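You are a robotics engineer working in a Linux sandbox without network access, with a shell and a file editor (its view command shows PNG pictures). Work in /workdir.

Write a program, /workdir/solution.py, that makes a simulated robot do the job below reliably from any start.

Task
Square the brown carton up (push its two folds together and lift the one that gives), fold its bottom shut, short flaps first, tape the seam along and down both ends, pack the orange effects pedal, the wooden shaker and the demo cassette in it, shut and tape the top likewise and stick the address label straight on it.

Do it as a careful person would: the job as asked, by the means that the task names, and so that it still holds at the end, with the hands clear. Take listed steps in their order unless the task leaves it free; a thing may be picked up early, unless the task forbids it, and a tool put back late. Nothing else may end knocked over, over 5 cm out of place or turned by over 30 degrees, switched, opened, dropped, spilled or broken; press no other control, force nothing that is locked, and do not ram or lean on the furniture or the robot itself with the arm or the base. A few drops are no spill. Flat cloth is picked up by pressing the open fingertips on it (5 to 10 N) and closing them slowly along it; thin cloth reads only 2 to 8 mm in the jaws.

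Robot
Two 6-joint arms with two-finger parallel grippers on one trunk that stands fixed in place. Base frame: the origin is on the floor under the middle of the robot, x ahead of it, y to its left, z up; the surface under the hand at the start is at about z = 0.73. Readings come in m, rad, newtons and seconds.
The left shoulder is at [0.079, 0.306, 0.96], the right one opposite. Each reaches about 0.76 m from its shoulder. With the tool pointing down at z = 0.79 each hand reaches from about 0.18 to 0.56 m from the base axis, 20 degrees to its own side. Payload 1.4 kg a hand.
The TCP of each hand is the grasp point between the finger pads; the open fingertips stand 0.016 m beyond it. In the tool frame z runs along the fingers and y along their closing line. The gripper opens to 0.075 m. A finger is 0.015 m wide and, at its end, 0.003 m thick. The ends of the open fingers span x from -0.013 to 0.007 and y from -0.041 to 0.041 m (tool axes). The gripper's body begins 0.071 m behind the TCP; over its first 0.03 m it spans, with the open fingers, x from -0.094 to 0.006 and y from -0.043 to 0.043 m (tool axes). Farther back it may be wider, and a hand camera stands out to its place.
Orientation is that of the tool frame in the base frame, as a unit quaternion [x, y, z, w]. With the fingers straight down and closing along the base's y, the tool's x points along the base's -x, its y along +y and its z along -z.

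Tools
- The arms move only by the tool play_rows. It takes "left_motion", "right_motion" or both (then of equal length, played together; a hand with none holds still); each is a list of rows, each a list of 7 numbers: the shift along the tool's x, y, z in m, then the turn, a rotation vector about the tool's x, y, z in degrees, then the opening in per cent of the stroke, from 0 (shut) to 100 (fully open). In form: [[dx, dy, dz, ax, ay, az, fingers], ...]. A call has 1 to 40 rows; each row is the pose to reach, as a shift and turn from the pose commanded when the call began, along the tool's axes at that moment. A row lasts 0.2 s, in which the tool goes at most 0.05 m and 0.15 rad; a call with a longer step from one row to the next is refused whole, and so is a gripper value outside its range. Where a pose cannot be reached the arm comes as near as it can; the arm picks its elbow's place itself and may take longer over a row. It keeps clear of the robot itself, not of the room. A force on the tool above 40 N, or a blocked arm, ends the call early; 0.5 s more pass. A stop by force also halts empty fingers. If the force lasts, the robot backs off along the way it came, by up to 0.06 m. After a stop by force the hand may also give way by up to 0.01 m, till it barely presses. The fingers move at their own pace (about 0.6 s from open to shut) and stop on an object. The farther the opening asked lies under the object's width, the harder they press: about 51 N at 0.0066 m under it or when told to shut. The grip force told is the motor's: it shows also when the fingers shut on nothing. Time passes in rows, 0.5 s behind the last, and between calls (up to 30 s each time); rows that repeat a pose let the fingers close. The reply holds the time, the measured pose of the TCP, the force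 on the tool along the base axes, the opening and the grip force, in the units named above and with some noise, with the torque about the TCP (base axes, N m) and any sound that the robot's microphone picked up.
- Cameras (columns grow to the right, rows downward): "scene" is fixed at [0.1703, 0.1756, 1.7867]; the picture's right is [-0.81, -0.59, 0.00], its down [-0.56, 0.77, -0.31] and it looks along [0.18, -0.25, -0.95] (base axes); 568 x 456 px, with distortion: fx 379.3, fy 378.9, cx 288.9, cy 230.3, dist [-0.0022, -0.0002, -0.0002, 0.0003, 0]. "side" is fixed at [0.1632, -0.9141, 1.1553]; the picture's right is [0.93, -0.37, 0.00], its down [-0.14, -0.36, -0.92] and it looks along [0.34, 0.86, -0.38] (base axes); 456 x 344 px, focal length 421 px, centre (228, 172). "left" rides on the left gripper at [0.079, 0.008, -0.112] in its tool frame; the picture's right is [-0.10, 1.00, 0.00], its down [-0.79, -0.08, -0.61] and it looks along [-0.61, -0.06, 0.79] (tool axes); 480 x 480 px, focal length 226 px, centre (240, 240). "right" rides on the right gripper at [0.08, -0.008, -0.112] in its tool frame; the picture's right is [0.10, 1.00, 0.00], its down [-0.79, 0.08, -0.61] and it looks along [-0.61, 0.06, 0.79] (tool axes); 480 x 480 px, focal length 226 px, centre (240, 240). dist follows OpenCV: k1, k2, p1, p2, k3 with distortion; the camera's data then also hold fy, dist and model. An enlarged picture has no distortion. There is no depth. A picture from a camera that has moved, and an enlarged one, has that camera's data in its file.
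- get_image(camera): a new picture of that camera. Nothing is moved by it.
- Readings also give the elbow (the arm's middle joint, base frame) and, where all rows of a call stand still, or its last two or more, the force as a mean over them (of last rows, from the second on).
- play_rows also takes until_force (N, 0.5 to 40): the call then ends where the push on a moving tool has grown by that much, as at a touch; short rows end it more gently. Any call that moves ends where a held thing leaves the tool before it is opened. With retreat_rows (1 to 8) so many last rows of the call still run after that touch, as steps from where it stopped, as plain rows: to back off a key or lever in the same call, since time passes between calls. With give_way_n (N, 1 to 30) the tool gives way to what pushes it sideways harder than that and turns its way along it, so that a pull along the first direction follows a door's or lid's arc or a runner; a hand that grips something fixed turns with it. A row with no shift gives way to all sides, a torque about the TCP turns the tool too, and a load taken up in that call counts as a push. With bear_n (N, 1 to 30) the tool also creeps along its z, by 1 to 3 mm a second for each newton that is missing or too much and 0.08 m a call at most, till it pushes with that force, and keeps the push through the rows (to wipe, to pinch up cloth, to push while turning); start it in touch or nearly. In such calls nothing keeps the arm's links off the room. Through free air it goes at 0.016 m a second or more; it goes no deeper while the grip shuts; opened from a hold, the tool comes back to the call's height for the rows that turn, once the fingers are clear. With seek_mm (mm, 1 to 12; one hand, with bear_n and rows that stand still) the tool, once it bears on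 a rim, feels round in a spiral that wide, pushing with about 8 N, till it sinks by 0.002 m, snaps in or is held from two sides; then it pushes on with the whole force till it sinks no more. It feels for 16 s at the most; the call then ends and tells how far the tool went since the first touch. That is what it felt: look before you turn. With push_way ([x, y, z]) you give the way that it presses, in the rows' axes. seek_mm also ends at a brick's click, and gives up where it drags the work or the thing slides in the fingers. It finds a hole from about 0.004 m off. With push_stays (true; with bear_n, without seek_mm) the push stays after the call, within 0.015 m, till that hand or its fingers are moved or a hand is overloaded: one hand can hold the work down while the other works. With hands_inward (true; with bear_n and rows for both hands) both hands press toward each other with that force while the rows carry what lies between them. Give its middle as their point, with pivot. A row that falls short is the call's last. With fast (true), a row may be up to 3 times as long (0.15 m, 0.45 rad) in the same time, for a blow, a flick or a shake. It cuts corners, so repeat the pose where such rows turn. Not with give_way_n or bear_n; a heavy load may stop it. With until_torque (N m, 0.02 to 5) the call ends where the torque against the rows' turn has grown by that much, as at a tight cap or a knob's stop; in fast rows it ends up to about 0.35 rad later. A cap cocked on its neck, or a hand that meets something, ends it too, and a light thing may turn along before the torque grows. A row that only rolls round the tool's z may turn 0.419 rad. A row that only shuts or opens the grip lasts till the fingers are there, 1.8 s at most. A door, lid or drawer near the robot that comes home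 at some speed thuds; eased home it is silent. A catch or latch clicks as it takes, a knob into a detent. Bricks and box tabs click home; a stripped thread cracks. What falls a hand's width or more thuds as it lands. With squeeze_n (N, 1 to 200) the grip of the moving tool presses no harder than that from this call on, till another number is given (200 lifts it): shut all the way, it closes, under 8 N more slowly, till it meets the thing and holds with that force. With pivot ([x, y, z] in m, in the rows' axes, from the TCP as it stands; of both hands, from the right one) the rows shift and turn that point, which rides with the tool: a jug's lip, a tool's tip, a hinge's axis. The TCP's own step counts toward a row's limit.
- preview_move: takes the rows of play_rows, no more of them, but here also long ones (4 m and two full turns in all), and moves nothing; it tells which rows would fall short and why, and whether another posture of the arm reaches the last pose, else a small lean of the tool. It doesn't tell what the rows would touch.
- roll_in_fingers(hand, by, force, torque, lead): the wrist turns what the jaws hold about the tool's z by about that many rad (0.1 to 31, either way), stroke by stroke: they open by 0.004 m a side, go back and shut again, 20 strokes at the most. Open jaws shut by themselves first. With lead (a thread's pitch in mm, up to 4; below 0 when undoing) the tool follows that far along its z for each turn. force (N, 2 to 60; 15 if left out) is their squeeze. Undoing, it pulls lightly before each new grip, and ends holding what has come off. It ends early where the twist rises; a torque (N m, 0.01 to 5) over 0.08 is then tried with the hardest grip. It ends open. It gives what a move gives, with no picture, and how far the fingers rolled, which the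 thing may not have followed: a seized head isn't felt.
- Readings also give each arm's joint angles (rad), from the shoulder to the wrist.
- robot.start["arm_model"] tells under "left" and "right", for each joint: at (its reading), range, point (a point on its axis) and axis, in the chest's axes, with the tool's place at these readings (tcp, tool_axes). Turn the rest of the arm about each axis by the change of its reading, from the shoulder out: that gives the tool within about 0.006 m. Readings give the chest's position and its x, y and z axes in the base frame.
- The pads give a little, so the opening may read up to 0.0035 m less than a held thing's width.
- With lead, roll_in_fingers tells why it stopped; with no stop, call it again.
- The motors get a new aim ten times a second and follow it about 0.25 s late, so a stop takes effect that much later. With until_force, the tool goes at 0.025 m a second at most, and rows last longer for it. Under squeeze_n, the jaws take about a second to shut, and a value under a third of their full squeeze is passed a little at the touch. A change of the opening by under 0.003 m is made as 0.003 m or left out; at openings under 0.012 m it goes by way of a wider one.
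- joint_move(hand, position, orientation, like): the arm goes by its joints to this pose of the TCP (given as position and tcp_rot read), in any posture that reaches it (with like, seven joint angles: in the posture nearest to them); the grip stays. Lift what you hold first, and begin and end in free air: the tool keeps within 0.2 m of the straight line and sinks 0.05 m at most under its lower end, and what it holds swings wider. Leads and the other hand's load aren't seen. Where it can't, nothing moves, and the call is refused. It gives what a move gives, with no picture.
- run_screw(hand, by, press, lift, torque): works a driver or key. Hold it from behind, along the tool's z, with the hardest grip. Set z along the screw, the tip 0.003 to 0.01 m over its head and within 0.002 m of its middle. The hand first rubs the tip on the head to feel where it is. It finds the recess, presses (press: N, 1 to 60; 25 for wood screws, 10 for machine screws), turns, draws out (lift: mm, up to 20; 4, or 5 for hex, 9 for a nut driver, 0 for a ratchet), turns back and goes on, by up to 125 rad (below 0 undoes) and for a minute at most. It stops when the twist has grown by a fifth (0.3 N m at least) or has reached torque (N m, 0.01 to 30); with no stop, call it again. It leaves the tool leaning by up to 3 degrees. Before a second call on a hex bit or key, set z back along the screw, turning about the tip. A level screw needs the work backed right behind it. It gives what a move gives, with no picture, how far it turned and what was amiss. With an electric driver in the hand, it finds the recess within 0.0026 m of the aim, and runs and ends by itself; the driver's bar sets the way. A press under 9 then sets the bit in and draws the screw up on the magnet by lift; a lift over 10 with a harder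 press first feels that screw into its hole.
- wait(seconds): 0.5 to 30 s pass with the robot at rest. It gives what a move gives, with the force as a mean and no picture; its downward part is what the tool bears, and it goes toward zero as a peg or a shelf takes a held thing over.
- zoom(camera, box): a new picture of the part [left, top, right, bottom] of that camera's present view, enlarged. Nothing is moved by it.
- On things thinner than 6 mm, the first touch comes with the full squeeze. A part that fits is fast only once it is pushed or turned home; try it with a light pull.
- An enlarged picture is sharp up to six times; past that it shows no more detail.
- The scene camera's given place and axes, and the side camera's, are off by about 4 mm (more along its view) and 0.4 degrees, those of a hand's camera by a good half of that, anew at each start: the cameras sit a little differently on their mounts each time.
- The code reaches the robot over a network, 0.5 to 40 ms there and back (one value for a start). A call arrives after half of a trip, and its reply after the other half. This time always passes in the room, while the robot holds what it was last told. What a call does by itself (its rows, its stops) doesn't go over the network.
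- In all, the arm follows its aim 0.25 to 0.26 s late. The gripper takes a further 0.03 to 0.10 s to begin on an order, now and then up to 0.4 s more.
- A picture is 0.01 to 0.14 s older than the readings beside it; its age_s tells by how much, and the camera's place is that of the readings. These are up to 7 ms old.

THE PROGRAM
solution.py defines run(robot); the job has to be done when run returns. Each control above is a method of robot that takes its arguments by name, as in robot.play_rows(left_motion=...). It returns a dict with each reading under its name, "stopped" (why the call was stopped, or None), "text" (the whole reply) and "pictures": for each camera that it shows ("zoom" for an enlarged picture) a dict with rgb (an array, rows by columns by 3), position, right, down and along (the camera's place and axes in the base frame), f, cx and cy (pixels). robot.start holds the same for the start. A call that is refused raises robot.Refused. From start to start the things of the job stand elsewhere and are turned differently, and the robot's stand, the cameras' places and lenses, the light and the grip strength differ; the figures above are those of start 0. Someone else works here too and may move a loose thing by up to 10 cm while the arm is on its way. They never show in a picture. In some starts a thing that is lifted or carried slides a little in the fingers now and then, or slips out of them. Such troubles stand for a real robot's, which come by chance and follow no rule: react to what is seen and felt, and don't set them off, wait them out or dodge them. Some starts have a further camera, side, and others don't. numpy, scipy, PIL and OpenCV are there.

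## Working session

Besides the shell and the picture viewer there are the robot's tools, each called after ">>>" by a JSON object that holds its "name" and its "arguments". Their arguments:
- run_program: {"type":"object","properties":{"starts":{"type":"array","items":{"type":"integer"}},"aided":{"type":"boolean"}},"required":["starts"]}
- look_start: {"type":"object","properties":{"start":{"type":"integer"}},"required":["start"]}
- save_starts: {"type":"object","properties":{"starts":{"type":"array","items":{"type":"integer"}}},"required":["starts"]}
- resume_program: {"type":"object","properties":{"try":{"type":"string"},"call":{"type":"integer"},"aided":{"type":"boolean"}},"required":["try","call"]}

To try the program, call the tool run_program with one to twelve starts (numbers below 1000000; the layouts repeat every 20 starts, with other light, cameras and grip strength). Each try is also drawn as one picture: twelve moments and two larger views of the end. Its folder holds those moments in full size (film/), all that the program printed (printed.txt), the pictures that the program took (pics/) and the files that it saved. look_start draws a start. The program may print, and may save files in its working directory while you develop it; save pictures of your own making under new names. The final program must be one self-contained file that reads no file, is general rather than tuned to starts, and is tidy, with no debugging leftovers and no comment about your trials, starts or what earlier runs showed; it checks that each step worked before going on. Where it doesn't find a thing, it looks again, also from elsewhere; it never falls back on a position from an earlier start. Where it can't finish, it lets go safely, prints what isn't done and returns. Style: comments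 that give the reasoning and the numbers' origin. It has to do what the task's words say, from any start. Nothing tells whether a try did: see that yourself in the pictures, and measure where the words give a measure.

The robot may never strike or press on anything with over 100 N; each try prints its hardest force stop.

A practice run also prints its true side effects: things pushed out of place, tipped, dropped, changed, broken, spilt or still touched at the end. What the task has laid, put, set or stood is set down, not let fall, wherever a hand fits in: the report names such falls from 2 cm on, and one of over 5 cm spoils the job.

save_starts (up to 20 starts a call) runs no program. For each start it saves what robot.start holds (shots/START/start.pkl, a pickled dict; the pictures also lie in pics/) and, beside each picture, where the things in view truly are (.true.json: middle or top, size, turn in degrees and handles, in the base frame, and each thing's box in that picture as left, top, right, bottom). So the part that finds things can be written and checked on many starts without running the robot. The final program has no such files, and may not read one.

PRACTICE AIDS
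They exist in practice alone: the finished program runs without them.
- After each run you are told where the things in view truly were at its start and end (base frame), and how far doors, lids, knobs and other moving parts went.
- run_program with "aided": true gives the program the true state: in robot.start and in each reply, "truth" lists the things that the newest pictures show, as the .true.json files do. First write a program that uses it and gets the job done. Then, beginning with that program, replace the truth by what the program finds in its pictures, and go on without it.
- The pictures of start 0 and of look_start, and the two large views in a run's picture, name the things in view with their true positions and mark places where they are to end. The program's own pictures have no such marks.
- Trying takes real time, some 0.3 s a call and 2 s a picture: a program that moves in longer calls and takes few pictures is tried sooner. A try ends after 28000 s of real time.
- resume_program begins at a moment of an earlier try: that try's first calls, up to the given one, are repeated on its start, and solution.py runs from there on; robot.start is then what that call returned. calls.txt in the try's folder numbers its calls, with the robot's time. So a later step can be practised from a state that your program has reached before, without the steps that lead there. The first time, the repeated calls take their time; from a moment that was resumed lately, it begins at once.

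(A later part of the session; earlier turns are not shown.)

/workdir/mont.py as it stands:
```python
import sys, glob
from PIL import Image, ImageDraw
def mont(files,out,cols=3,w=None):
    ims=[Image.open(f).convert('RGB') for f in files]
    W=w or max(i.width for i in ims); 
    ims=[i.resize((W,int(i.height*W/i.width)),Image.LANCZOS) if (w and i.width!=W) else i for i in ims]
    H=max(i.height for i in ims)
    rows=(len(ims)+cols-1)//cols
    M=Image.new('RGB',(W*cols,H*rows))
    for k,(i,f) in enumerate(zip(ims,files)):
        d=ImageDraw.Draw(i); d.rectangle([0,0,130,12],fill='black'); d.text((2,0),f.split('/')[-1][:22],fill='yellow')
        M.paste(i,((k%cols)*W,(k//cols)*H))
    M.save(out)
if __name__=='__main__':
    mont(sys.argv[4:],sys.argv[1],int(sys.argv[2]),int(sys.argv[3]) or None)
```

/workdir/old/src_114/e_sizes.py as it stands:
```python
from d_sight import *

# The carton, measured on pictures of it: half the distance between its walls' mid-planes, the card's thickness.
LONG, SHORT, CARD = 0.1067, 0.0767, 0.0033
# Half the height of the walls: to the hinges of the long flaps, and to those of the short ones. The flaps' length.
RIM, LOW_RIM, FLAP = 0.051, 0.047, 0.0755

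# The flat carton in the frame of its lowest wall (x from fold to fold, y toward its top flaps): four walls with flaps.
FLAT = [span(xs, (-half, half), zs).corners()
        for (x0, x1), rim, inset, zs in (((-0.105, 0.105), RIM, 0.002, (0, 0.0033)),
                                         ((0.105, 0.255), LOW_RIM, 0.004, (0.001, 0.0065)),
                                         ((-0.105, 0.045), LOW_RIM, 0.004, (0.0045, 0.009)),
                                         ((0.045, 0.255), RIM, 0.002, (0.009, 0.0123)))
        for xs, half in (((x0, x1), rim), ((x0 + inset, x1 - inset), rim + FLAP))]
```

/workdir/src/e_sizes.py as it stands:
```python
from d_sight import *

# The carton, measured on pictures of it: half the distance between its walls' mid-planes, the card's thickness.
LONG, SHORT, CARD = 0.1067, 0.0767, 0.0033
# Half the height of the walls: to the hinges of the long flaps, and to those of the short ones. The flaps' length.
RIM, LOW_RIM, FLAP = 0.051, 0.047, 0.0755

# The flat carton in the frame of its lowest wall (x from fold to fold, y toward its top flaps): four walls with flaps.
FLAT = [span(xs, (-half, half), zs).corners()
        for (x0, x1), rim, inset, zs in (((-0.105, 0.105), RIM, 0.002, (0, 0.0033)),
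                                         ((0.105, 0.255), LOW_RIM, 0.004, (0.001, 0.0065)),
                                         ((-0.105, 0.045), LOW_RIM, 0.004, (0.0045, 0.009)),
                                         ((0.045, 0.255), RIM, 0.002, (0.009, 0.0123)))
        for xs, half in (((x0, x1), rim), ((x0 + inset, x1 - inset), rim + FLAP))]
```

```bash
cd /workdir && cat src/g_things.py; ls runs/117_start109/pics | grep png | tr '\n' ' ' | cut -c1-6000 | tail -c 2600; awk '$2>725 && $2<965' runs/117_start109/calls.txt | awk '{printf "%s:%s:%s ", $1,$2,substr($4,1,4)}'
```

```text
from f_look import *


def disc(x, y, radius, z0, z1):
    rim = vec(x, y, 0) + radius * heading(np.arange(0, 360, 15))
    return np.vstack([rim + z0 * UP, rim + z1 * UP])


def upright(length, width, height):
    return span((-length / 2, length / 2), (-width / 2, width / 2), (0, height))


def place_of(frame):
    return np.r_[frame.p[:2], bearing(frame.R[:, 0])]


class Thing:
    """A rigid thing, known by its colours and its shape. Its frame has z up and lies on the bench.

    The first colour is its own mark; the others are further ones, or what its edges blur into.
    `hulls` are the convex parts that have these colours, `blocks` all that it fills.
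    """

    berth = 0.0  # the further room that it needs from the moving carton
    bother = 0.8  # what it counts against a plan if it has to be put aside
    least_match = 0.65
    fallen = False  # only the cassette has two stances

    def __init__(self, name, colours, hulls, blocks):
        self.name, self.colours, self.hulls, self.blocks = name, colours, hulls, blocks
        self.frame = self.home = None  # where it is (None in a hand or in the carton), and where it was first seen

    def shape(self, frame=None):
        return [(frame or self.frame)(hull) for hull in self.hulls]

    def solid(self, frame=None):
        return [block.within(frame or self.frame, self.name) for block in self.blocks]

    def middle(self, frame=None):
        return (frame or self.frame)(np.vstack(self.hulls).mean(0))

    def evidence(self, picture, ignore):
        """Evidence of the thing's colours, with its print and knobs filled in and the `ignore` hulls left out."""
        evidence = picture.evidence(*self.colours)
        if ignore:
            evidence = evidence * (silhouette(picture.view, ignore) == 0)
        inside = ndimage.binary_fill_holes(evidence > 0) & (picture.evidence("bench") <= 0)
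        return np.where(inside, np.abs(evidence), evidence)

    def fit(self, pictures, guess, ignore=(), steps=(0.012, 0.012, 10), rounds=3):
        """The best place near `guess` (x, y, degrees), and how well it matches in the best picture."""
        maps = [self.evidence(picture, ignore) for picture in pictures]

        def score(place):
            shape = self.shape(flat_pose(*place))
            return sum(covered(picture.view, evidence, shape) for picture, evidence in zip(pictures, maps))

        place = best_fit(score, guess, steps, rounds)
        shape = self.shape(flat_pose(*place))
        return place, max(agreement(picture.view, evidence, shape) for picture, evidence in zip(pictures, maps))

    def shown(self, picture, frame, ignore):
        """For each of its parts: the share of it that a picture shows in its colours, 0.65 to 1 when all is in sight."""
        view, coloured = picture.view, self.evidence(picture, ignore) > 0
        return [covered(view, coloured, [hull]) / cv2.contourArea(cv2.convexHull(view.pixel(hull).astype(np.float32)))
                for hull in self.shape(frame)]

    def candidates(self, picture, allowed, ignore=()):
        """(place, match) wherever the picture may show the thing, the best first; allowed(point) limits the search."""
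        view, evidence, found = picture.view, self.evidence(picture, ignore), []
        middle, mark = np.vstack(self.hulls).mean(0), picture.evidence(self.colours[0]) > 0

        def merit(fit):
            shape = self.shape(flat_pose(*fit[0]))
            on_another = any(cv2.pointPolygonTest(cv2.convexHull(np.float32(hull[:, :2])), part.mean(0)[:2].tolist(), False) > 0
                             for hull in ignore for part in shape)
            return fit[1] + 2 * covered(view, evidence, shape) / (silhouette(view, shape).sum() + 1) - 0.5 * on_another

        for pixels in blobs(ndimage.binary_opening(evidence > 0), 12)[:25]:
            point = view.hit(pixels.mean(0), BENCH + middle[2])
            if not allowed(point) or mark[pixels[:, 1], pixels[:, 0]].mean() < 0.08:
                continue
            # A patch may be the whole thing or its first part alone.
            for centre in np.unique([middle, self.hulls[0].mean(0)], axis=0):
                places = [np.r_[(point - turn(UP, angle) @ centre)[:2], angle] for angle in range(0, 360, 20)]
                shapes = [self.shape(flat_pose(*place)) for place in places]
                if 0.2 < len(pixels) / (silhouette(view, shapes[0]).sum() + 1) < 4:
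                    scores = np.array([covered(view, evidence, shape) for shape in shapes])
                    peaks = np.flatnonzero(scores == ndimage.maximum_filter1d(scores, 5, mode="wrap"))
                    found += [self.fit([picture], places[k], ignore, rounds=2) for k in peaks[np.argsort(-scores[peaks])[:2]]]
        return sorted((fit for fit in found if fit[1] > 0.5), key=merit, reverse=True)

    def hints(self, picture, allowed, ignore=()):
        """Points where a coarse picture has specks of the thing's own colour, the largest first."""
        mark = (picture.evidence(self.colours[0]) > 0) & (self.evidence(picture, ignore) != 0)
        points = [picture.view.hit(pixels.mean(0), BENCH + 0.03) for pixels in blobs(ndimage.binary_dilation(mark, iterations=2), 30)]
        return [point for point in points if allowed(point)]


class Cassette(Thing):
    """It stands on its long edge, or has fallen on its face."""

    least_match = 0.5  # seen from above, its sides are dull; nothing else is blue

    def __init__(self):
        super().__init__("cassette", ("blue", "yellow"), [], [])
        self.reshape(False)

    def reshape(self, fallen):
        box = upright(0.109, 0.07, 0.017) if fallen else upright(0.109, 0.017, 0.07)
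        self.fallen, self.hulls, self.blocks = fallen, [box.corners()], [box]
        self.berth = 0.0 if fallen else 0.03  # on edge it falls at a touch, and a sliding carton strays by that much


class Flap:
    """A flap of the standing carton: the middle of its hinge, its wall's outward normal, the hinge's direction."""

    def __init__(self, hinge, out):
        self.hinge, self.out, self.along = hinge, out, np.cross(UP, out)

    def direction(self, angle):
        """From the hinge to the free edge, with the flap folded inward by this angle."""
        return np.multiply.outer(cos(angle), UP) - np.multiply.outer(sin(angle), self.out)

    def normal(self, angle):
        return self.direction(angle - 90)

    def point(self, angle, radius, off=0.0):
        return self.hinge + radius * self.direction(angle) + off * self.normal(angle)


class Carton(Thing):
    """The carton: flat, lying on a long wall with its open end toward the robot, or standing with that end up.

    Its frame has x along the long walls, to the right. It lies under the lower wall's middle, or the standing
    carton's. The sides are 0 and 1 (short; left and right) and 2 and 3 (long; lower or near, and upper or far).
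    """

    def __init__(self):
        super().__init__("carton", ("card",), FLAT, [])
        # The angle between the walls; those of the flaps at the end being worked on, and how many of them have been
        # folded; whether the other end is shut.
        self.reshape(stance="flat", shear=88.0, flaps=np.zeros(4), folded=0, sealed=False)

    def opened(self):
        return 0.0 if self.stance == "flat" else self.shear

    def depth(self):
        """From the middle of the walls to the end that isn't being worked on."""
        return RIM + (CARD / 2 if self.sealed else FLAP)

    def panels(self, shear=None, flaps=None):
        """In the carton's frame: the four walls, the four flaps, and those of the other end."""
        shear, flaps = self.shear if shear is None else shear, self.flaps if flaps is None else flaps
        across, tube = heading(shear), Pose(self.depth() * UP)
        if self.stance != "standing":
            tube = Pose((SHORT * across[0], 0, SHORT * across[1] + CARD / 2), turn(vec(1, 0, 0), 90))
        sides = [(s * vec(LONG, 0, 0), s * across, SHORT, LOW_RIM, 0.071) for s in (-1, 1)]
        sides += [(s * SHORT * across, -s * vec(1, 0, 0), LONG, RIM, 0.103) for s in (-1, 1)]
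        walls, ends = [], ([], [])
        for (middle, along, half, rim, flap_half), angle in zip(sides, flaps):
            out = np.cross(along, UP)
            walls.append(Block("wall", tube * Pose(middle, np.column_stack([out, along, UP])), (CARD, 2 * half, 2 * rim)))
            for end, way, bend in zip(ends, (UP, -UP), (angle, 90.0 * self.sealed)):
                line = way * cos(bend) - out * sin(bend)
                frame = Pose(middle + rim * way + FLAP / 2 * line, np.column_stack([np.cross(along, line), along, line]))
                end.append(Block("flap", tube * frame, (CARD, 2 * flap_half, FLAP)))
        return walls + ends[0] + ends[1]

    def reshape(self, **state):
        self.__dict__.update(state)
        self.hulls = FLAT if self.stance == "flat" else [panel.corners() for panel in self.panels()]
        points = np.vstack(self.hulls)
        self.blocks = [span(*np.column_stack([points.min(0), points.max(0)]))]

    def parts(self, which=range(8), **state):
        """Some of the panels, in the base frame."""
        panels = self.panels(**state)
        return [panels[k].within(self.frame) for k in which]

    def top(self):
        """The standing carton's height with its flaps shut."""
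        return self.depth() + RIM + CARD / 2

    def body(self):
        return upright(2 * LONG + CARD, 2 * SHORT + CARD, self.top()).within(self.frame, "carton")

    def flap(self, side, frame=None):
        wall = self.panels()[side].within(frame or self.frame)
        return Flap(wall.frame(0, 0, wall.half[2]), wall.frame.R[:, 0])

    def track(self, picture, ignore):
        """Fit place and shear to a picture, near where they were; returns how well that matches."""
        if self.stance == "flat":
            place, match = self.fit([picture], place_of(self.frame), ignore)
        else:
            evidence = self.evidence(picture, ignore)

            def shape(x, flaps=None):
                return [flat_pose(*x[:3])(panel.corners()) for panel in self.panels(x[3], flaps)]

            x = best_fit(lambda x: covered(picture.view, evidence, shape(x)), np.r_[place_of(self.frame), self.shear],
                         (0.02, 0.02, 8, 8 * (not self.sealed)), 4)
            place, match = x[:3], agreement(picture.view, evidence, shape(x))
            flaps = self.flaps
            if match < 0.93 and self.stance == "standing" and flaps.sum() < 360:
                # A flap may not stand as its fold should have left it, and a short one may have been bent in passing.
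                bent = np.flatnonzero(flaps) if flaps.any() else np.arange(2)

                def angles(values):
                    return np.bincount(bent, np.clip(values, 1, 90), 4)

                fitted = angles(best_fit(lambda values: covered(picture.view, evidence, shape(x, angles(values))), flaps[bent], 25 + 0 * bent))
                better = agreement(picture.view, evidence, shape(x, fitted))
                if better > match + 0.02 * (not flaps.any()):
                    flaps, match = fitted, better
            if match > 0.8:
                self.reshape(shear=x[3], flaps=flaps)
        if match > 0.8:
            self.frame = flat_pose(*place)
        return match

    def guesses(self, picture, stances, allowed, ignore):
        """(match, a carton) for these stances on each large patch of card in a picture."""
        view, evidence = picture.view, self.evidence(picture, ignore)
        patches = [pixels for pixels in blobs(ndimage.binary_opening(evidence > 0, iterations=2), 2000)
                   if allowed(view.hit(pixels.mean(0), BENCH + 0.08))]
        for pixels, stance in itertools.product(patches[:2], stances):
            other = copy.copy(self)
            other.reshape(stance=stance, shear=self.shear if self.sealed else 85.0)
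            corners = np.vstack(other.hulls)
            # An open tube shows only thin walls, which fit nothing but their very place; its outline leads there.
            outline = cv2.fillConvexPoly(np.full_like(evidence, -1), cv2.convexHull(pixels.astype(np.int32)), 1)

            def score(place):
                return covered(view, outline, [flat_pose(*place)(corners)])

            point = view.hit(cv2.convexHull(pixels.astype(np.int32))[:, 0].mean(0), BENCH + corners[:, 2].mean())
            for angle in place_of(self.frame)[2] + vec(-60, -20, 20, 60):
                place, guess = np.r_[(point - turn(UP, angle) @ corners.mean(0))[:2], angle], copy.copy(other)
                guess.frame = flat_pose(*best_fit(score, place, (0.03, 0.03, 10), 2))
                match = guess.track(picture, ignore)
                if guess.frame.R[:, 0] @ self.frame.R[:, 0] > -0.1:  # turned half round, it would look the same
                    yield match, guess


def the_things():
    """The things of the job, with their sizes as measured on pictures. The long side of each is its x."""
    pedal = Thing("effects pedal", ("orange", "tape", "yellow"), [upright(0.092, 0.039, 0.031).corners()], [upright(0.092, 0.04, 0.039)])
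    bar = np.array([(x, 0.0185 * cos(a), 0.018 + 0.0185 * sin(a)) for x in (-0.05, 0.05) for a in range(0, 360, 15)])
    bar[:, 1:] = np.clip((bar[:, 1:] - (0, 0.018)) * 1.13, -0.018, 0.018) + (0, 0.018)  # a square with round corners
    shaker = Thing("shaker", ("wood", "card"), [bar], [upright(0.1, 0.036, 0.036)])
    # The tape gun lies on its side, its handle toward -x and its roller at the far end.
    handle = span((-0.153, -0.023), (-0.029, -0.005), (0.013, 0.045))
    gun = Thing("tape gun", ("red", "tape", "orange"), [disc(0.036, 0.009, 0.054, 0.005, 0.053), handle.corners()],
                [handle, span((-0.018, 0.09), (-0.045, 0.063), (0, 0.058)), span((0.09, 0.155), (-0.065, -0.005), (0, 0.058))])
    gun.bother = 1.2  # it needs the most room, and has to be put back
    # The label lies on its feeder, 75 mm high, and stands out 23 mm over the front (toward -x).
    sheet = span((-0.057, 0.057), (-0.038, 0.038), (0.0745, 0.0755))
    label = Thing("label", ("white",), [sheet.corners()], [span((-0.034, 0.086), (-0.06, 0.06), (0, 0.075)), sheet])
    label.least_match = 0.8  # it matches by 0.98, and a part of an instruction sheet by up to 0.7
    return {thing.name: thing for thing in (Carton(), pedal, Cassette(), gun, label, shaker)}


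class Ground:
    """The bench seen from above on a 5 mm grid: its extent, and what else stands on it."""

    STEP = 0.005

    def __init__(self, picture, known):
        xs, ys = np.meshgrid(np.arange(0, 1, self.STEP), np.arange(-0.9, 0.7, self.STEP), indexing="ij")
        self.points = np.stack([xs, ys, 0 * xs + BENCH], -1)
        pixels = picture.view.pixel(self.points).astype(np.float32)

        def from_above(mask):
            return cv2.remap(mask.astype(np.uint8), pixels[..., 0], pixels[..., 1], cv2.INTER_NEAREST) > 0

        green = ndimage.binary_opening(from_above(picture.evidence("bench") > 0), iterations=2)
        seen = ndimage.binary_erosion(from_above(~picture.hidden), iterations=4)
        # The bench is a rectangle. Its corners may be out of sight, so it is laid along the edge that shows best.
        hull = cv2.convexHull(np.vstack(blobs(green, 400)).astype(np.int32))[:, 0]
        border = ndimage.binary_dilation(green, iterations=2) & seen
        shown = [np.sum(border & (cv2.line(np.zeros(green.shape), a.tolist(), b.tolist(), 1) > 0)) for a, b in zip(hull, np.roll(hull, -1, 0))]
        corners = self.at(hull)
        axes = turn(UP, bearing((np.roll(corners, -1, 0) - corners)[np.argmax(shown)]))[:2, :2]
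        (x0, y0), (x1, y1) = (corners @ axes).min(0), (corners @ axes).max(0)
        self.rim = vec((x0, y0), (x1, y0), (x1, y1), (x0, y1)) @ axes.T
        mine = cv2.dilate(silhouette(picture.view, known), np.ones((7, 7), np.uint8)) if known else np.zeros_like(picture.hidden)
        unknown = ~green & seen & from_above(mine == 0) & (self.depth(self.points) > 0.01)
        white = ndimage.binary_closing(from_above(picture.evidence("white") > 0) & unknown, iterations=3)
        self.blocks = [self.sign(self.at(patch)) for patch in blobs(ndimage.binary_opening(white, iterations=2), 500)]
        # The robot's own grey head may hide some of the bench just in front of it.
        grey = ndimage.binary_opening(from_above((picture.far["grey"] < 0.17) & ~picture.hidden) & ~green, iterations=3)
        head = ndimage.binary_propagation(grey & (xs < 0.22) & (np.abs(ys) < 0.12), mask=grey)
        unknown &= ~ndimage.binary_fill_holes(white) & ~ndimage.binary_dilation(head, iterations=3) & (self.depth(self.points) > 0.05)
        for patch in blobs(ndimage.binary_opening(unknown), 20):
            (x, y), size, angle = cv2.minAreaRect(self.at(patch))
            if len(patch) < 6000 and not any(block.distance(vec(x, y, BENCH)) < 0.1 for block in self.blocks if block.name == "sign"):
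                # The parts of other jobs are low: none of those within reach is over 6 cm.
                self.blocks.append(upright(size[0] + self.STEP, size[1] + self.STEP, 0.06).within(flat_pose(x, y, angle), "part"))
        self.blocks.append(self.beside())

    def beside(self):
        """Room to be left alone off the bench's right end, out of the scene camera's sight: a music stand's desk is there.

        Pictures of the hand's camera put it from 0.33 m behind the bench's front edge and 57 mm off its end.
        """
        corner, far = np.roll(self.rim, -1 - int(self.inside(np.zeros(3)).argmin()), 0)[:2]
        return span((0.31, 0.5), (-0.6, -0.05), (0.14, 0.5)).within(flat_pose(*corner, bearing(far - corner)), "desk")

    def at(self, patch):
        return self.points[patch[:, 1], patch[:, 0], :2].astype(np.float32)

    @staticmethod
    def sign(points):
        """An instruction sheet that stands on its longest edge facing the robot: 0.3 m high, leaning back 30 degrees."""
        rim = cv2.approxPolyDP(cv2.convexHull(points), 0.012, True)[:, 0].astype(float)
        sides = np.roll(rim, -1, 0) - rim
        k = int(np.argmax(-sides[:, 1]))
        frame = flat_pose(*(rim[k] + sides[k] / 2), bearing(sides[k]) + 90)
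        width = np.linalg.norm(sides[k]) / 2 + 0.01
        return span((0, 0.15), (-width, width), (-0.05, 0.31)).within(frame * Pose(R=turn(vec(0, 1, 0), 30)), "sign")

    def inside(self, points):
        """How far points lie inside each of the bench's four edges."""
        sides = unit(np.roll(self.rim, -1, 0) - self.rim)
        inward = np.stack([-sides[:, 1], sides[:, 0]], -1)
        return points[..., :2] @ inward.T - dot(self.rim, inward)

    def depth(self, points):
        return self.inside(points).min(-1)
png 006_scene.png 007_zoom.png 008_zoom.png 012_left.png 015_left.png 019_left.png 023_left.png 026_left.png 030_left.png 036_right.png 040_right.png 044_right.png 047_right.png 051_right.png 055_right.png 057_zoom.png 058_zoom.png 059_zoom.png 060_scene.png 061_zoom.png 062_zoom.png 063_scene.png 064_zoom.png 065_zoom.png 066_scene.png 067_zoom.png 068_zoom.png 072_right.png 074_scene.png 075_zoom.png 076_zoom.png 077_scene.png 078_zoom.png 079_zoom.png 080_scene.png 081_zoom.png 089_right.png 104_zoom.png 105_zoom.png 110_right.png 144_zoom.png 156_zoom.png 171_zoom.png 193_zoom.png 218_zoom.png 220_zoom.png 221_zoom.png 247_zoom.png 268_zoom.png 279_zoom.png 285_right.png 298_zoom.png 299_zoom.png 302_right.png 308_right.png 362_zoom.png 363_zoom.png 367_left.png 372_right.png 385_zoom.png 386_zoom.png 393_right.png 403_zoom.png 404_zoom.png 410_right.png 415_right.png 429_left.png 442_zoom.png 443_zoom.png 447_right.png 452_right.png 468_right.png 474_zoom.png 476_scene.png 477_zoom.png 478_zoom.png 479_zoom.png 480_zoom.png 481_zoom.png 482_zoom.png 483_zoom.png 484_zoom.png 485_zoom.png 486_zoom.png 487_zoom.png 488_zoom.png 489_zoom.png 490_zoom.png 491_zoom.png 492_zoom.png 493_zoom.png 494_zoom.png 495_zoom.png 496_zoom.png 497_zoom.png 498_zoom.png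 499_zoom.png 500_zoom.png 501_zoom.png 502_zoom.png 503_scene.png 504_zoom.png 505_zoom.png 506_zoom.png 507_zoom.png 508_zoom.png 509_zoom.png 510_zoom.png 511_zoom.png 512_zoom.png 513_zoom.png 514_zoom.png 515_zoom.png 516_zoom.png 517_zoom.png 518_zoom.png 519_zoom.png 520_zoom.png 521_zoom.png 522_zoom.png 523_zoom.png 524_zoom.png 525_zoom.png 526_zoom.png 527_zoom.png 528_zoom.png 531_right.png 534_right.png 537_right.png 541_left.png 544_left.png 549_right.png 551_zoom.png 554_scene.png 555_zoom.png 556_zoom.png 557_zoom.png 558_zoom.png 559_zoom.png 560_zoom.png 561_zoom.png 562_zoom.png 563_zoom.png 564_zoom.png 565_zoom.png 566_zoom.png 567_zoom.png 568_zoom.png 569_zoom.png 570_zoom.png 571_zoom.png 572_zoom.png 573_zoom.png 574_zoom.png 575_zoom.png 576_zoom.png 577_zoom.png 578_zoom.png 579_zoom.png 583_right.png 586_right.png 589_right.png 593_left.png 596_left.png 600_left.png 604_right.png 607_right.png 610_right.png 614_left.png 617_left.png 620_left.png 625_right.png 628_right.png 631_right.png 653_zoom.png 676_zoom.png 702_zoom.png 717_zoom.png 727_zoom.png 732_right.png 785_zoom.png 786_zoom.png 790_left.png 795_right.png 801_left.png 806_left.png 808_zoom.png 841_zoom.png 842_zoom.png 844_zoom.png 845_zoom.png 848_right.png 854_right.png 867_zoom.png 868_zoom.png 871_right.png 
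380:725.9:play 381:733.3:play 382:734.4:play 383:735.4:play 384:735.4:get_ 385:737.0:play 386:738.7:play 387:740.0:play 388:742.2:play 389:743.4:play 390:744.3:play 391:745.2:play 392:746.2:play 393:747.9:play 394:749.3:play 395:752.9:play 396:752.9:zoom 397:753.0:zoom 398:758.2:play 399:759.1:play 400:760.1:play 401:760.1:get_ 402:761.7:play 403:763.4:play 404:764.8:play 405:768.1:play 406:768.2:get_ 407:769.5:play 408:770.9:play 409:772.2:play 410:773.5:play 411:774.7:play 412:775.8:play 413:776.8:play 414:778.3:play 415:781.2:play 416:785.2:play 417:786.1:play 418:787.0:play 419:788.0:play 420:788.9:play 421:788.9:get_ 422:790.5:play 423:792.5:play 424:793.8:play 425:797.0:play 426:798.5:play 427:798.5:zoom 428:801.5:play 429:801.6:get_ 430:801.6:zoom 431:801.7:zoom 432:801.7:zoom 433:801.8:zoom 434:801.8:zoom 435:801.9:zoom 436:801.9:zoom 437:802.0:zoom 438:802.0:zoom 439:802.1:zoom 440:802.2:zoom 441:802.3:zoom 442:802.3:zoom 443:802.4:zoom 444:802.4:zoom 445:802.5:zoom 446:802.5:zoom 447:802.6:zoom 448:802.6:zoom 449:802.7:zoom 450:802.8:zoom 451:802.8:zoom 452:802.9:zoom 453:802.9:zoom 454:803.0:zoom 455:803.0:zoom 456:803.1:get_ 457:803.1:zoom 458:803.2:zoom 459:803.2:zoom 460:803.3:zoom 461:803.4:zoom 462:803.4:zoom 463:803.5:zoom 464:803.5:zoom 465:803.6:zoom 466:803.6:zoom 467:803.7:zoom 468:803.8:zoom 469:803.9:zoom 470:803.9:zoom 471:804.0:zoom 472:804.0:zoom 473:804.1:zoom 474:804.1:zoom 475:804.2:zoom 476:804.2:zoom 477:804.3:zoom 478:804.4:zoom 479:804.4:zoom 480:804.5:zoom 481:804.5:zoom 482:814.0:play 483:815.0:wait 484:815.0:get_ 485:823.7:play 486:824.8:wait 487:824.8:get_ 488:828.4:play 489:829.4:wait 490:829.4:get_ 491:835.1:play 492:839.0:play 493:840.0:wait 494:840.1:get_ 495:843.1:play 496:844.1:wait 497:844.1:get_ 498:846.2:play 499:850.7:play 500:851.7:wait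 501:851.7:get_ 502:854.3:play 503:854.3:zoom 504:859.1:play 505:863.0:play 506:863.0:get_ 507:863.1:zoom 508:863.1:zoom 509:863.2:zoom 510:863.2:zoom 511:863.3:zoom 512:863.3:zoom 513:863.4:zoom 514:863.5:zoom 515:863.5:zoom 516:863.6:zoom 517:863.7:zoom 518:863.7:zoom 519:863.8:zoom 520:863.8:zoom 521:863.9:zoom 522:863.9:zoom 523:864.0:zoom 524:864.1:zoom 525:864.1:zoom 526:864.2:zoom 527:864.2:zoom 528:864.3:zoom 529:864.3:zoom 530:864.4:zoom 531:864.4:zoom 532:873.9:play 533:875.5:play 534:876.5:wait 535:876.5:get_ 536:883.4:play 537:884.4:wait 538:884.4:get_ 539:891.6:play 540:892.7:wait 541:892.7:get_ 542:896.7:play 543:901.6:play 544:902.6:wait 545:902.7:get_ 546:905.9:play 547:906.9:wait 548:906.9:get_ 549:911.2:play 550:912.2:wait 551:912.2:get_ 552:916.2:play 553:925.3:play 554:926.4:wait 555:926.4:get_ 556:928.4:play 557:929.4:wait 558:929.4:get_ 559:932.7:play 560:933.7:wait 561:933.7:get_ 562:937.4:play 563:942.9:play 564:943.9:wait 565:943.9:get_ 566:951.8:play 567:952.9:wait 568:952.9:get_ 569:957.7:play 570:958.7:wait 571:958.7:get_ 572:961.9:play 
```

```bash
cd /workdir && ls runs/117_start101/pics | grep png | awk -F_ '$1>=400 && $1<=530' | tr '\n' ' '; P=runs/117_start109/pics; python3 mont.py /tmp/a109.png 4 380 $P/443_zoom.png $P/447_right.png $P/452_right.png $P/468_right.png $P/474_zoom.png $P/476_scene.png $P/482_zoom.png $P/549_right.png $P/551_zoom.png $P/554_scene.png $P/583_right.png $P/586_right.png; P=runs/117_start101/pics; python3 mont.py /tmp/a101.png 4 380 $P/427_right.png $P/433_zoom.png $P/434_zoom.png $P/439_right.png $P/446_zoom.png $P/447_zoom.png $P/453_right.png $P/460_zoom.png; cat src/f_look.py
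```

```text
401_zoom.png 402_zoom.png 411_right.png 427_right.png 433_zoom.png 434_zoom.png 439_right.png 446_zoom.png 447_zoom.png 453_right.png 460_zoom.png 463_scene.png 464_zoom.png 465_zoom.png 466_zoom.png 467_zoom.png 468_zoom.png 469_zoom.png 470_zoom.png 471_zoom.png 472_zoom.png 473_zoom.png 474_zoom.png 475_zoom.png 476_zoom.png 477_zoom.png 478_zoom.png 479_zoom.png 480_zoom.png 481_zoom.png 482_zoom.png 483_zoom.png 484_zoom.png 485_zoom.png 486_zoom.png 487_zoom.png 488_zoom.png 489_zoom.png 490_zoom.png 491_zoom.png 492_zoom.png 493_zoom.png 494_zoom.png 495_zoom.png 496_zoom.png 497_zoom.png 498_zoom.png 501_left.png 504_left.png 507_left.png 511_left.png 514_left.png 517_left.png 522_right.png 525_right.png 528_right.png from e_sizes import *

EDGES = [(i, j) for i in range(8) for j in range(i) if np.abs(CUBE[i] - CUBE[j]).sum() == 2]


def sample(image, pixels):
    return ndimage.map_coordinates(image, pixels.T[::-1], order=1, mode="nearest")


def outline(view, boxes):
    """Points, 6 mm apart, on those edges of the boxes that make up their outline in this view."""
    points = np.vstack([np.linspace(box[i], box[j], int(np.linalg.norm(box[i] - box[j]) / 0.006) + 2)[1:-1]
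                        for box in boxes for i, j in EDGES])
    pixels = view.pixel(points)
    seen = ((pixels > 3) & (pixels < view.size - 4)).all(1)
    inside = cv2.erode(silhouette(view, boxes, 2), np.ones((3, 3), np.uint8))
    column, row = (2 * pixels[seen] + 0.5).round().astype(int).T
    return points[seen][inside[row, column] == 0]


def border_map(picture):
    """The view, each pixel's signed distance from the border between card and bench, and where that means something."""
    card, bench = (ndimage.binary_opening(picture.evidence(name) > 0) for name in ("card", "bench"))
    distance = ndimage.distance_transform_edt(~card) - ndimage.distance_transform_edt(~bench)
    known = ndimage.binary_erosion(ndimage.binary_closing(card | bench, iterations=2), iterations=3)
    return picture.view, cv2.GaussianBlur(distance, (0, 0), 0.8), known.astype(np.float32)


class Looker(Mover):
    """A body with eyes: takes pictures, gets out of their way and calibrates itself."""

    def __init__(self, robot):
        super().__init__(robot)
        self.lens = {camera: robot.start["pictures"][camera] for camera in self.mounts}
        self.first = {h: self.joints(h) for h in HANDS}
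        self.tints = {}

    def expected(self, camera):
        """The view that a camera has just now (with an old picture in it)."""
        view = View(self.lens[camera], self.mounts[camera])
        if camera in HANDS:
            view.pose = self.pose(camera) * self.mounts[camera] * CAMERA[camera]
        return view

    def shoot(self, camera, points=None):
        """A camera's picture as it comes; with `points`, of the part that holds them, enlarged."""
        if points is None:
            return self.call("get_image", camera=camera)["pictures"][camera]
        view = self.expected(camera)
        pixels = np.clip(view.pixel(points), 20, view.size - 20)
        box = np.r_[pixels.min(0) - 20, pixels.max(0) + 20]
        return self.call("zoom", camera=camera, box=box.tolist())["pictures"]["zoom"]

    def develop(self, camera, data):
        """A picture that was taken with the arms where they are now, ready for use."""
        view = self.view(camera, data)
        hulls = [block.corners() for block in self.trunk[:1]]
        for h in HANDS:
            parts = robot_hulls(self.arm[h], self.joints(h), self.width(h))
            hulls += parts[:3] if h == camera else parts
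        ahead = [hull[(hull - view.pose.p) @ view.pose.R[:, 2] > 0.01] for hull in hulls]
        if camera not in self.tints:
            self.tints[camera] = bench_tint(view.rgb)
        return Picture(view, self.tints[camera], silhouette(view, [hull for hull in ahead if len(hull)]))

    def look(self, camera="scene", points=None):
        return self.develop(camera, self.shoot(camera, points))

    def sight_lines(self, points):
        """The scene camera's lines of sight to these points, as an obstacle."""
        eye = self.expected("scene").pose.p
        along = np.arange(0, 0.62, 0.03)[:, None, None]
        return Cloud("view", sized((points + along * unit(eye - points)).reshape(-1, 3), 0.01))

    def park(self, hand, obstacles, points=None):
        """Draw a hand back beside its shoulder, where it hides the least of `points` from the scene camera."""
        arm, side = self.arm[hand], 1 if hand == "left" else -1
        poses = Pose.stack([by_tip(arm.base + r * heading(side * azimuth) + rise * UP,
                                   sin(lean) * heading(side * azimuth) - cos(lean) * UP, -heading(side * (azimuth + roll)))
                            for r, lean in ((0.17, 20), (0.22, 25), (0.27, 45), (0.33, 60)) for rise in (0.02, 0.07)
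                            for azimuth in (0, 20, 40, 60, 80) for roll in (-45, 0, 45)])
        q = arm.solve(poses)[0]
        score = np.minimum(self.ease(hand, poses, list(obstacles) + [self.other(hand)]), 0.8)
        score -= 0.03 * np.linalg.norm(q - self.joints(hand), axis=1)
        if points is not None:
            score += 10 * np.minimum(clearance(arm_balls(arm, q, self.carried(hand)), [self.sight_lines(points)]), 0.02)
        self.travel(hand, poses[int(score.argmax())], obstacles)

    def clear_view(self, points, obstacles, hands=HANDS):
        """Park the hands that stand between the scene camera and these points."""
        for h in hands:
            if clearance(arm_balls(self.arm[h], self.joints(h), self.carried(h)), [self.sight_lines(points)]) < 0.01:
                self.park(h, obstacles, points)

    def showing(self, hand, point, obstacles):
        """Poses that show a point to the hand's camera, and their ease."""
        axes = orientations(80)
        camera = Pose(R=axes) * CAMERA[hand]
        # The fingers cover the lower part of the picture, so the point goes a little above its middle.
        line = unit(camera.R[..., 2] - 0.3 * camera.R[..., 1])
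        poses = Pose(np.vstack([point - far * line - camera.p for far in (0.25, 0.33)]), np.vstack([axes, axes]))
        poses = poses[np.tile(camera.R[:, 2, 2], 2) < -0.5]
        return poses, self.ease(hand, poses, list(obstacles) + [self.other(hand)], (), 0.0)

    def viewpoints(self, hand, point, obstacles, count):
        """Some of those poses, with the joints' angles as unlike as can be."""
        poses, ease = self.showing(hand, point, obstacles)
        poses = poses[ease >= min(0.6, np.sort(ease)[-count])]
        q = self.arm[hand].solve(poses)[0]
        chosen = [0]
        for _ in range(count):
            unlike = np.linalg.norm((q[:, None] - q[chosen]) * vec(2, 1, 1, 1, 1, 0.7), axis=-1).min(1)
            chosen.append(int(unlike.argmax()))
        return [poses[i] for i in sorted(chosen[1:], key=lambda i: q[i, 5])]

    def calibrate(self, place, shots):
        """Find the errors of both arms and the three cameras from (camera, joints, *border_map) of the flat carton.

        The flat carton is a target of known size that lies on the bench, roughly at `place` (x, y, degrees).
        Returns its exact place and the share of its outline that then fits within 1.5 pixels.
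        """
        # Likely errors: six joint zeros and the base's shift and turn for each arm, each camera's mount, the carton.
        arm_mean = np.r_[vec(0, 0.6, 0, 0, 0, 0) * DEG, 0, 0, 0, 0, -0.9 * DEG, 0]
        arm_spread = np.r_[vec(0.5, 0.4, 0.4, 2.2, 2, 3) * DEG, [0.012] * 3, [0.3 * DEG] * 3]
        mean = np.r_[arm_mean, arm_mean, np.zeros(18), place]
        spread = np.r_[arm_spread, arm_spread, np.tile([0.0025] * 3 + [0.25 * DEG] * 3, 2),
                       0.004, 0.004, 0.008, [0.4 * DEG] * 3, 0.03, 0.03, 3]
        angles = {h: np.array([self.first[h]] + [q for camera, q, *_ in shots if camera == h]) for h in HANDS}
        told = {h: self.read[h].chain(angles[h])[0] for h in HANDS}

        def apply(x):
            """Take these errors as true; returns the carton's frame and the tools' errors at the start."""
            p = mean + spread * x
            self.mounts["scene"] = slight(p[36:42], np.array(self.lens["scene"]["position"]))
            corrections, off = {"scene": itertools.repeat(self.mounts["scene"])}, []
            for k, h in enumerate(HANDS):
                self.arm[h] = self.read[h].corrected(p[12 * k:12 * k + 12])
                self.mounts[h] = slight(p[24 + 6 * k:30 + 6 * k], CAMERA[h].p)
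                true = self.arm[h].chain(angles[h])[0]
                moved = true * self.mounts[h] * told[h].inv()
                corrections[h] = iter([moved[i] for i in range(1, len(moved.p))])
                off.append(true.p[0] - told[h].p[0])
            for camera, _, view, *_ in shots:
                view.pose = next(corrections[camera]) * view.given
            return flat_pose(*p[42:]), np.concatenate(off)

        def misses(x):
            frame, off = apply(x)
            gaps = [sample(distance, view.pixel(frame(points))) for (*_, view, distance, _), points in zip(shots, outlines)]
            return np.concatenate(gaps), off

        def residuals(x):
            gaps, off = misses(x)
            # Far misses count little. Neighbouring points err alike, so about ten of them make one measurement.
            # The robot's readings are true within 2 mm in the pose that it starts in.
            return np.r_[np.sign(gaps) * np.sqrt(np.log1p((gaps / scale) ** 2) / 3), x, off / 0.002]

        x = np.zeros(len(mean))
        for scale in (16, 8, 4, 2, 1, 1):
            frame = apply(x)[0]
            outlines = []
            for *_, view, _, known in shots:
                points = outline(view, [frame(box) for box in FLAT])
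                outlines.append(frame.inv()(points[sample(known, view.pixel(points)) > 0.9]))
            x = optimize.least_squares(residuals, x, diff_step=None, max_nfev=8, ftol=1e-3).x
        return (mean + spread * x)[42:], float(np.mean(np.abs(misses(x)[0]) < 1.5))
```

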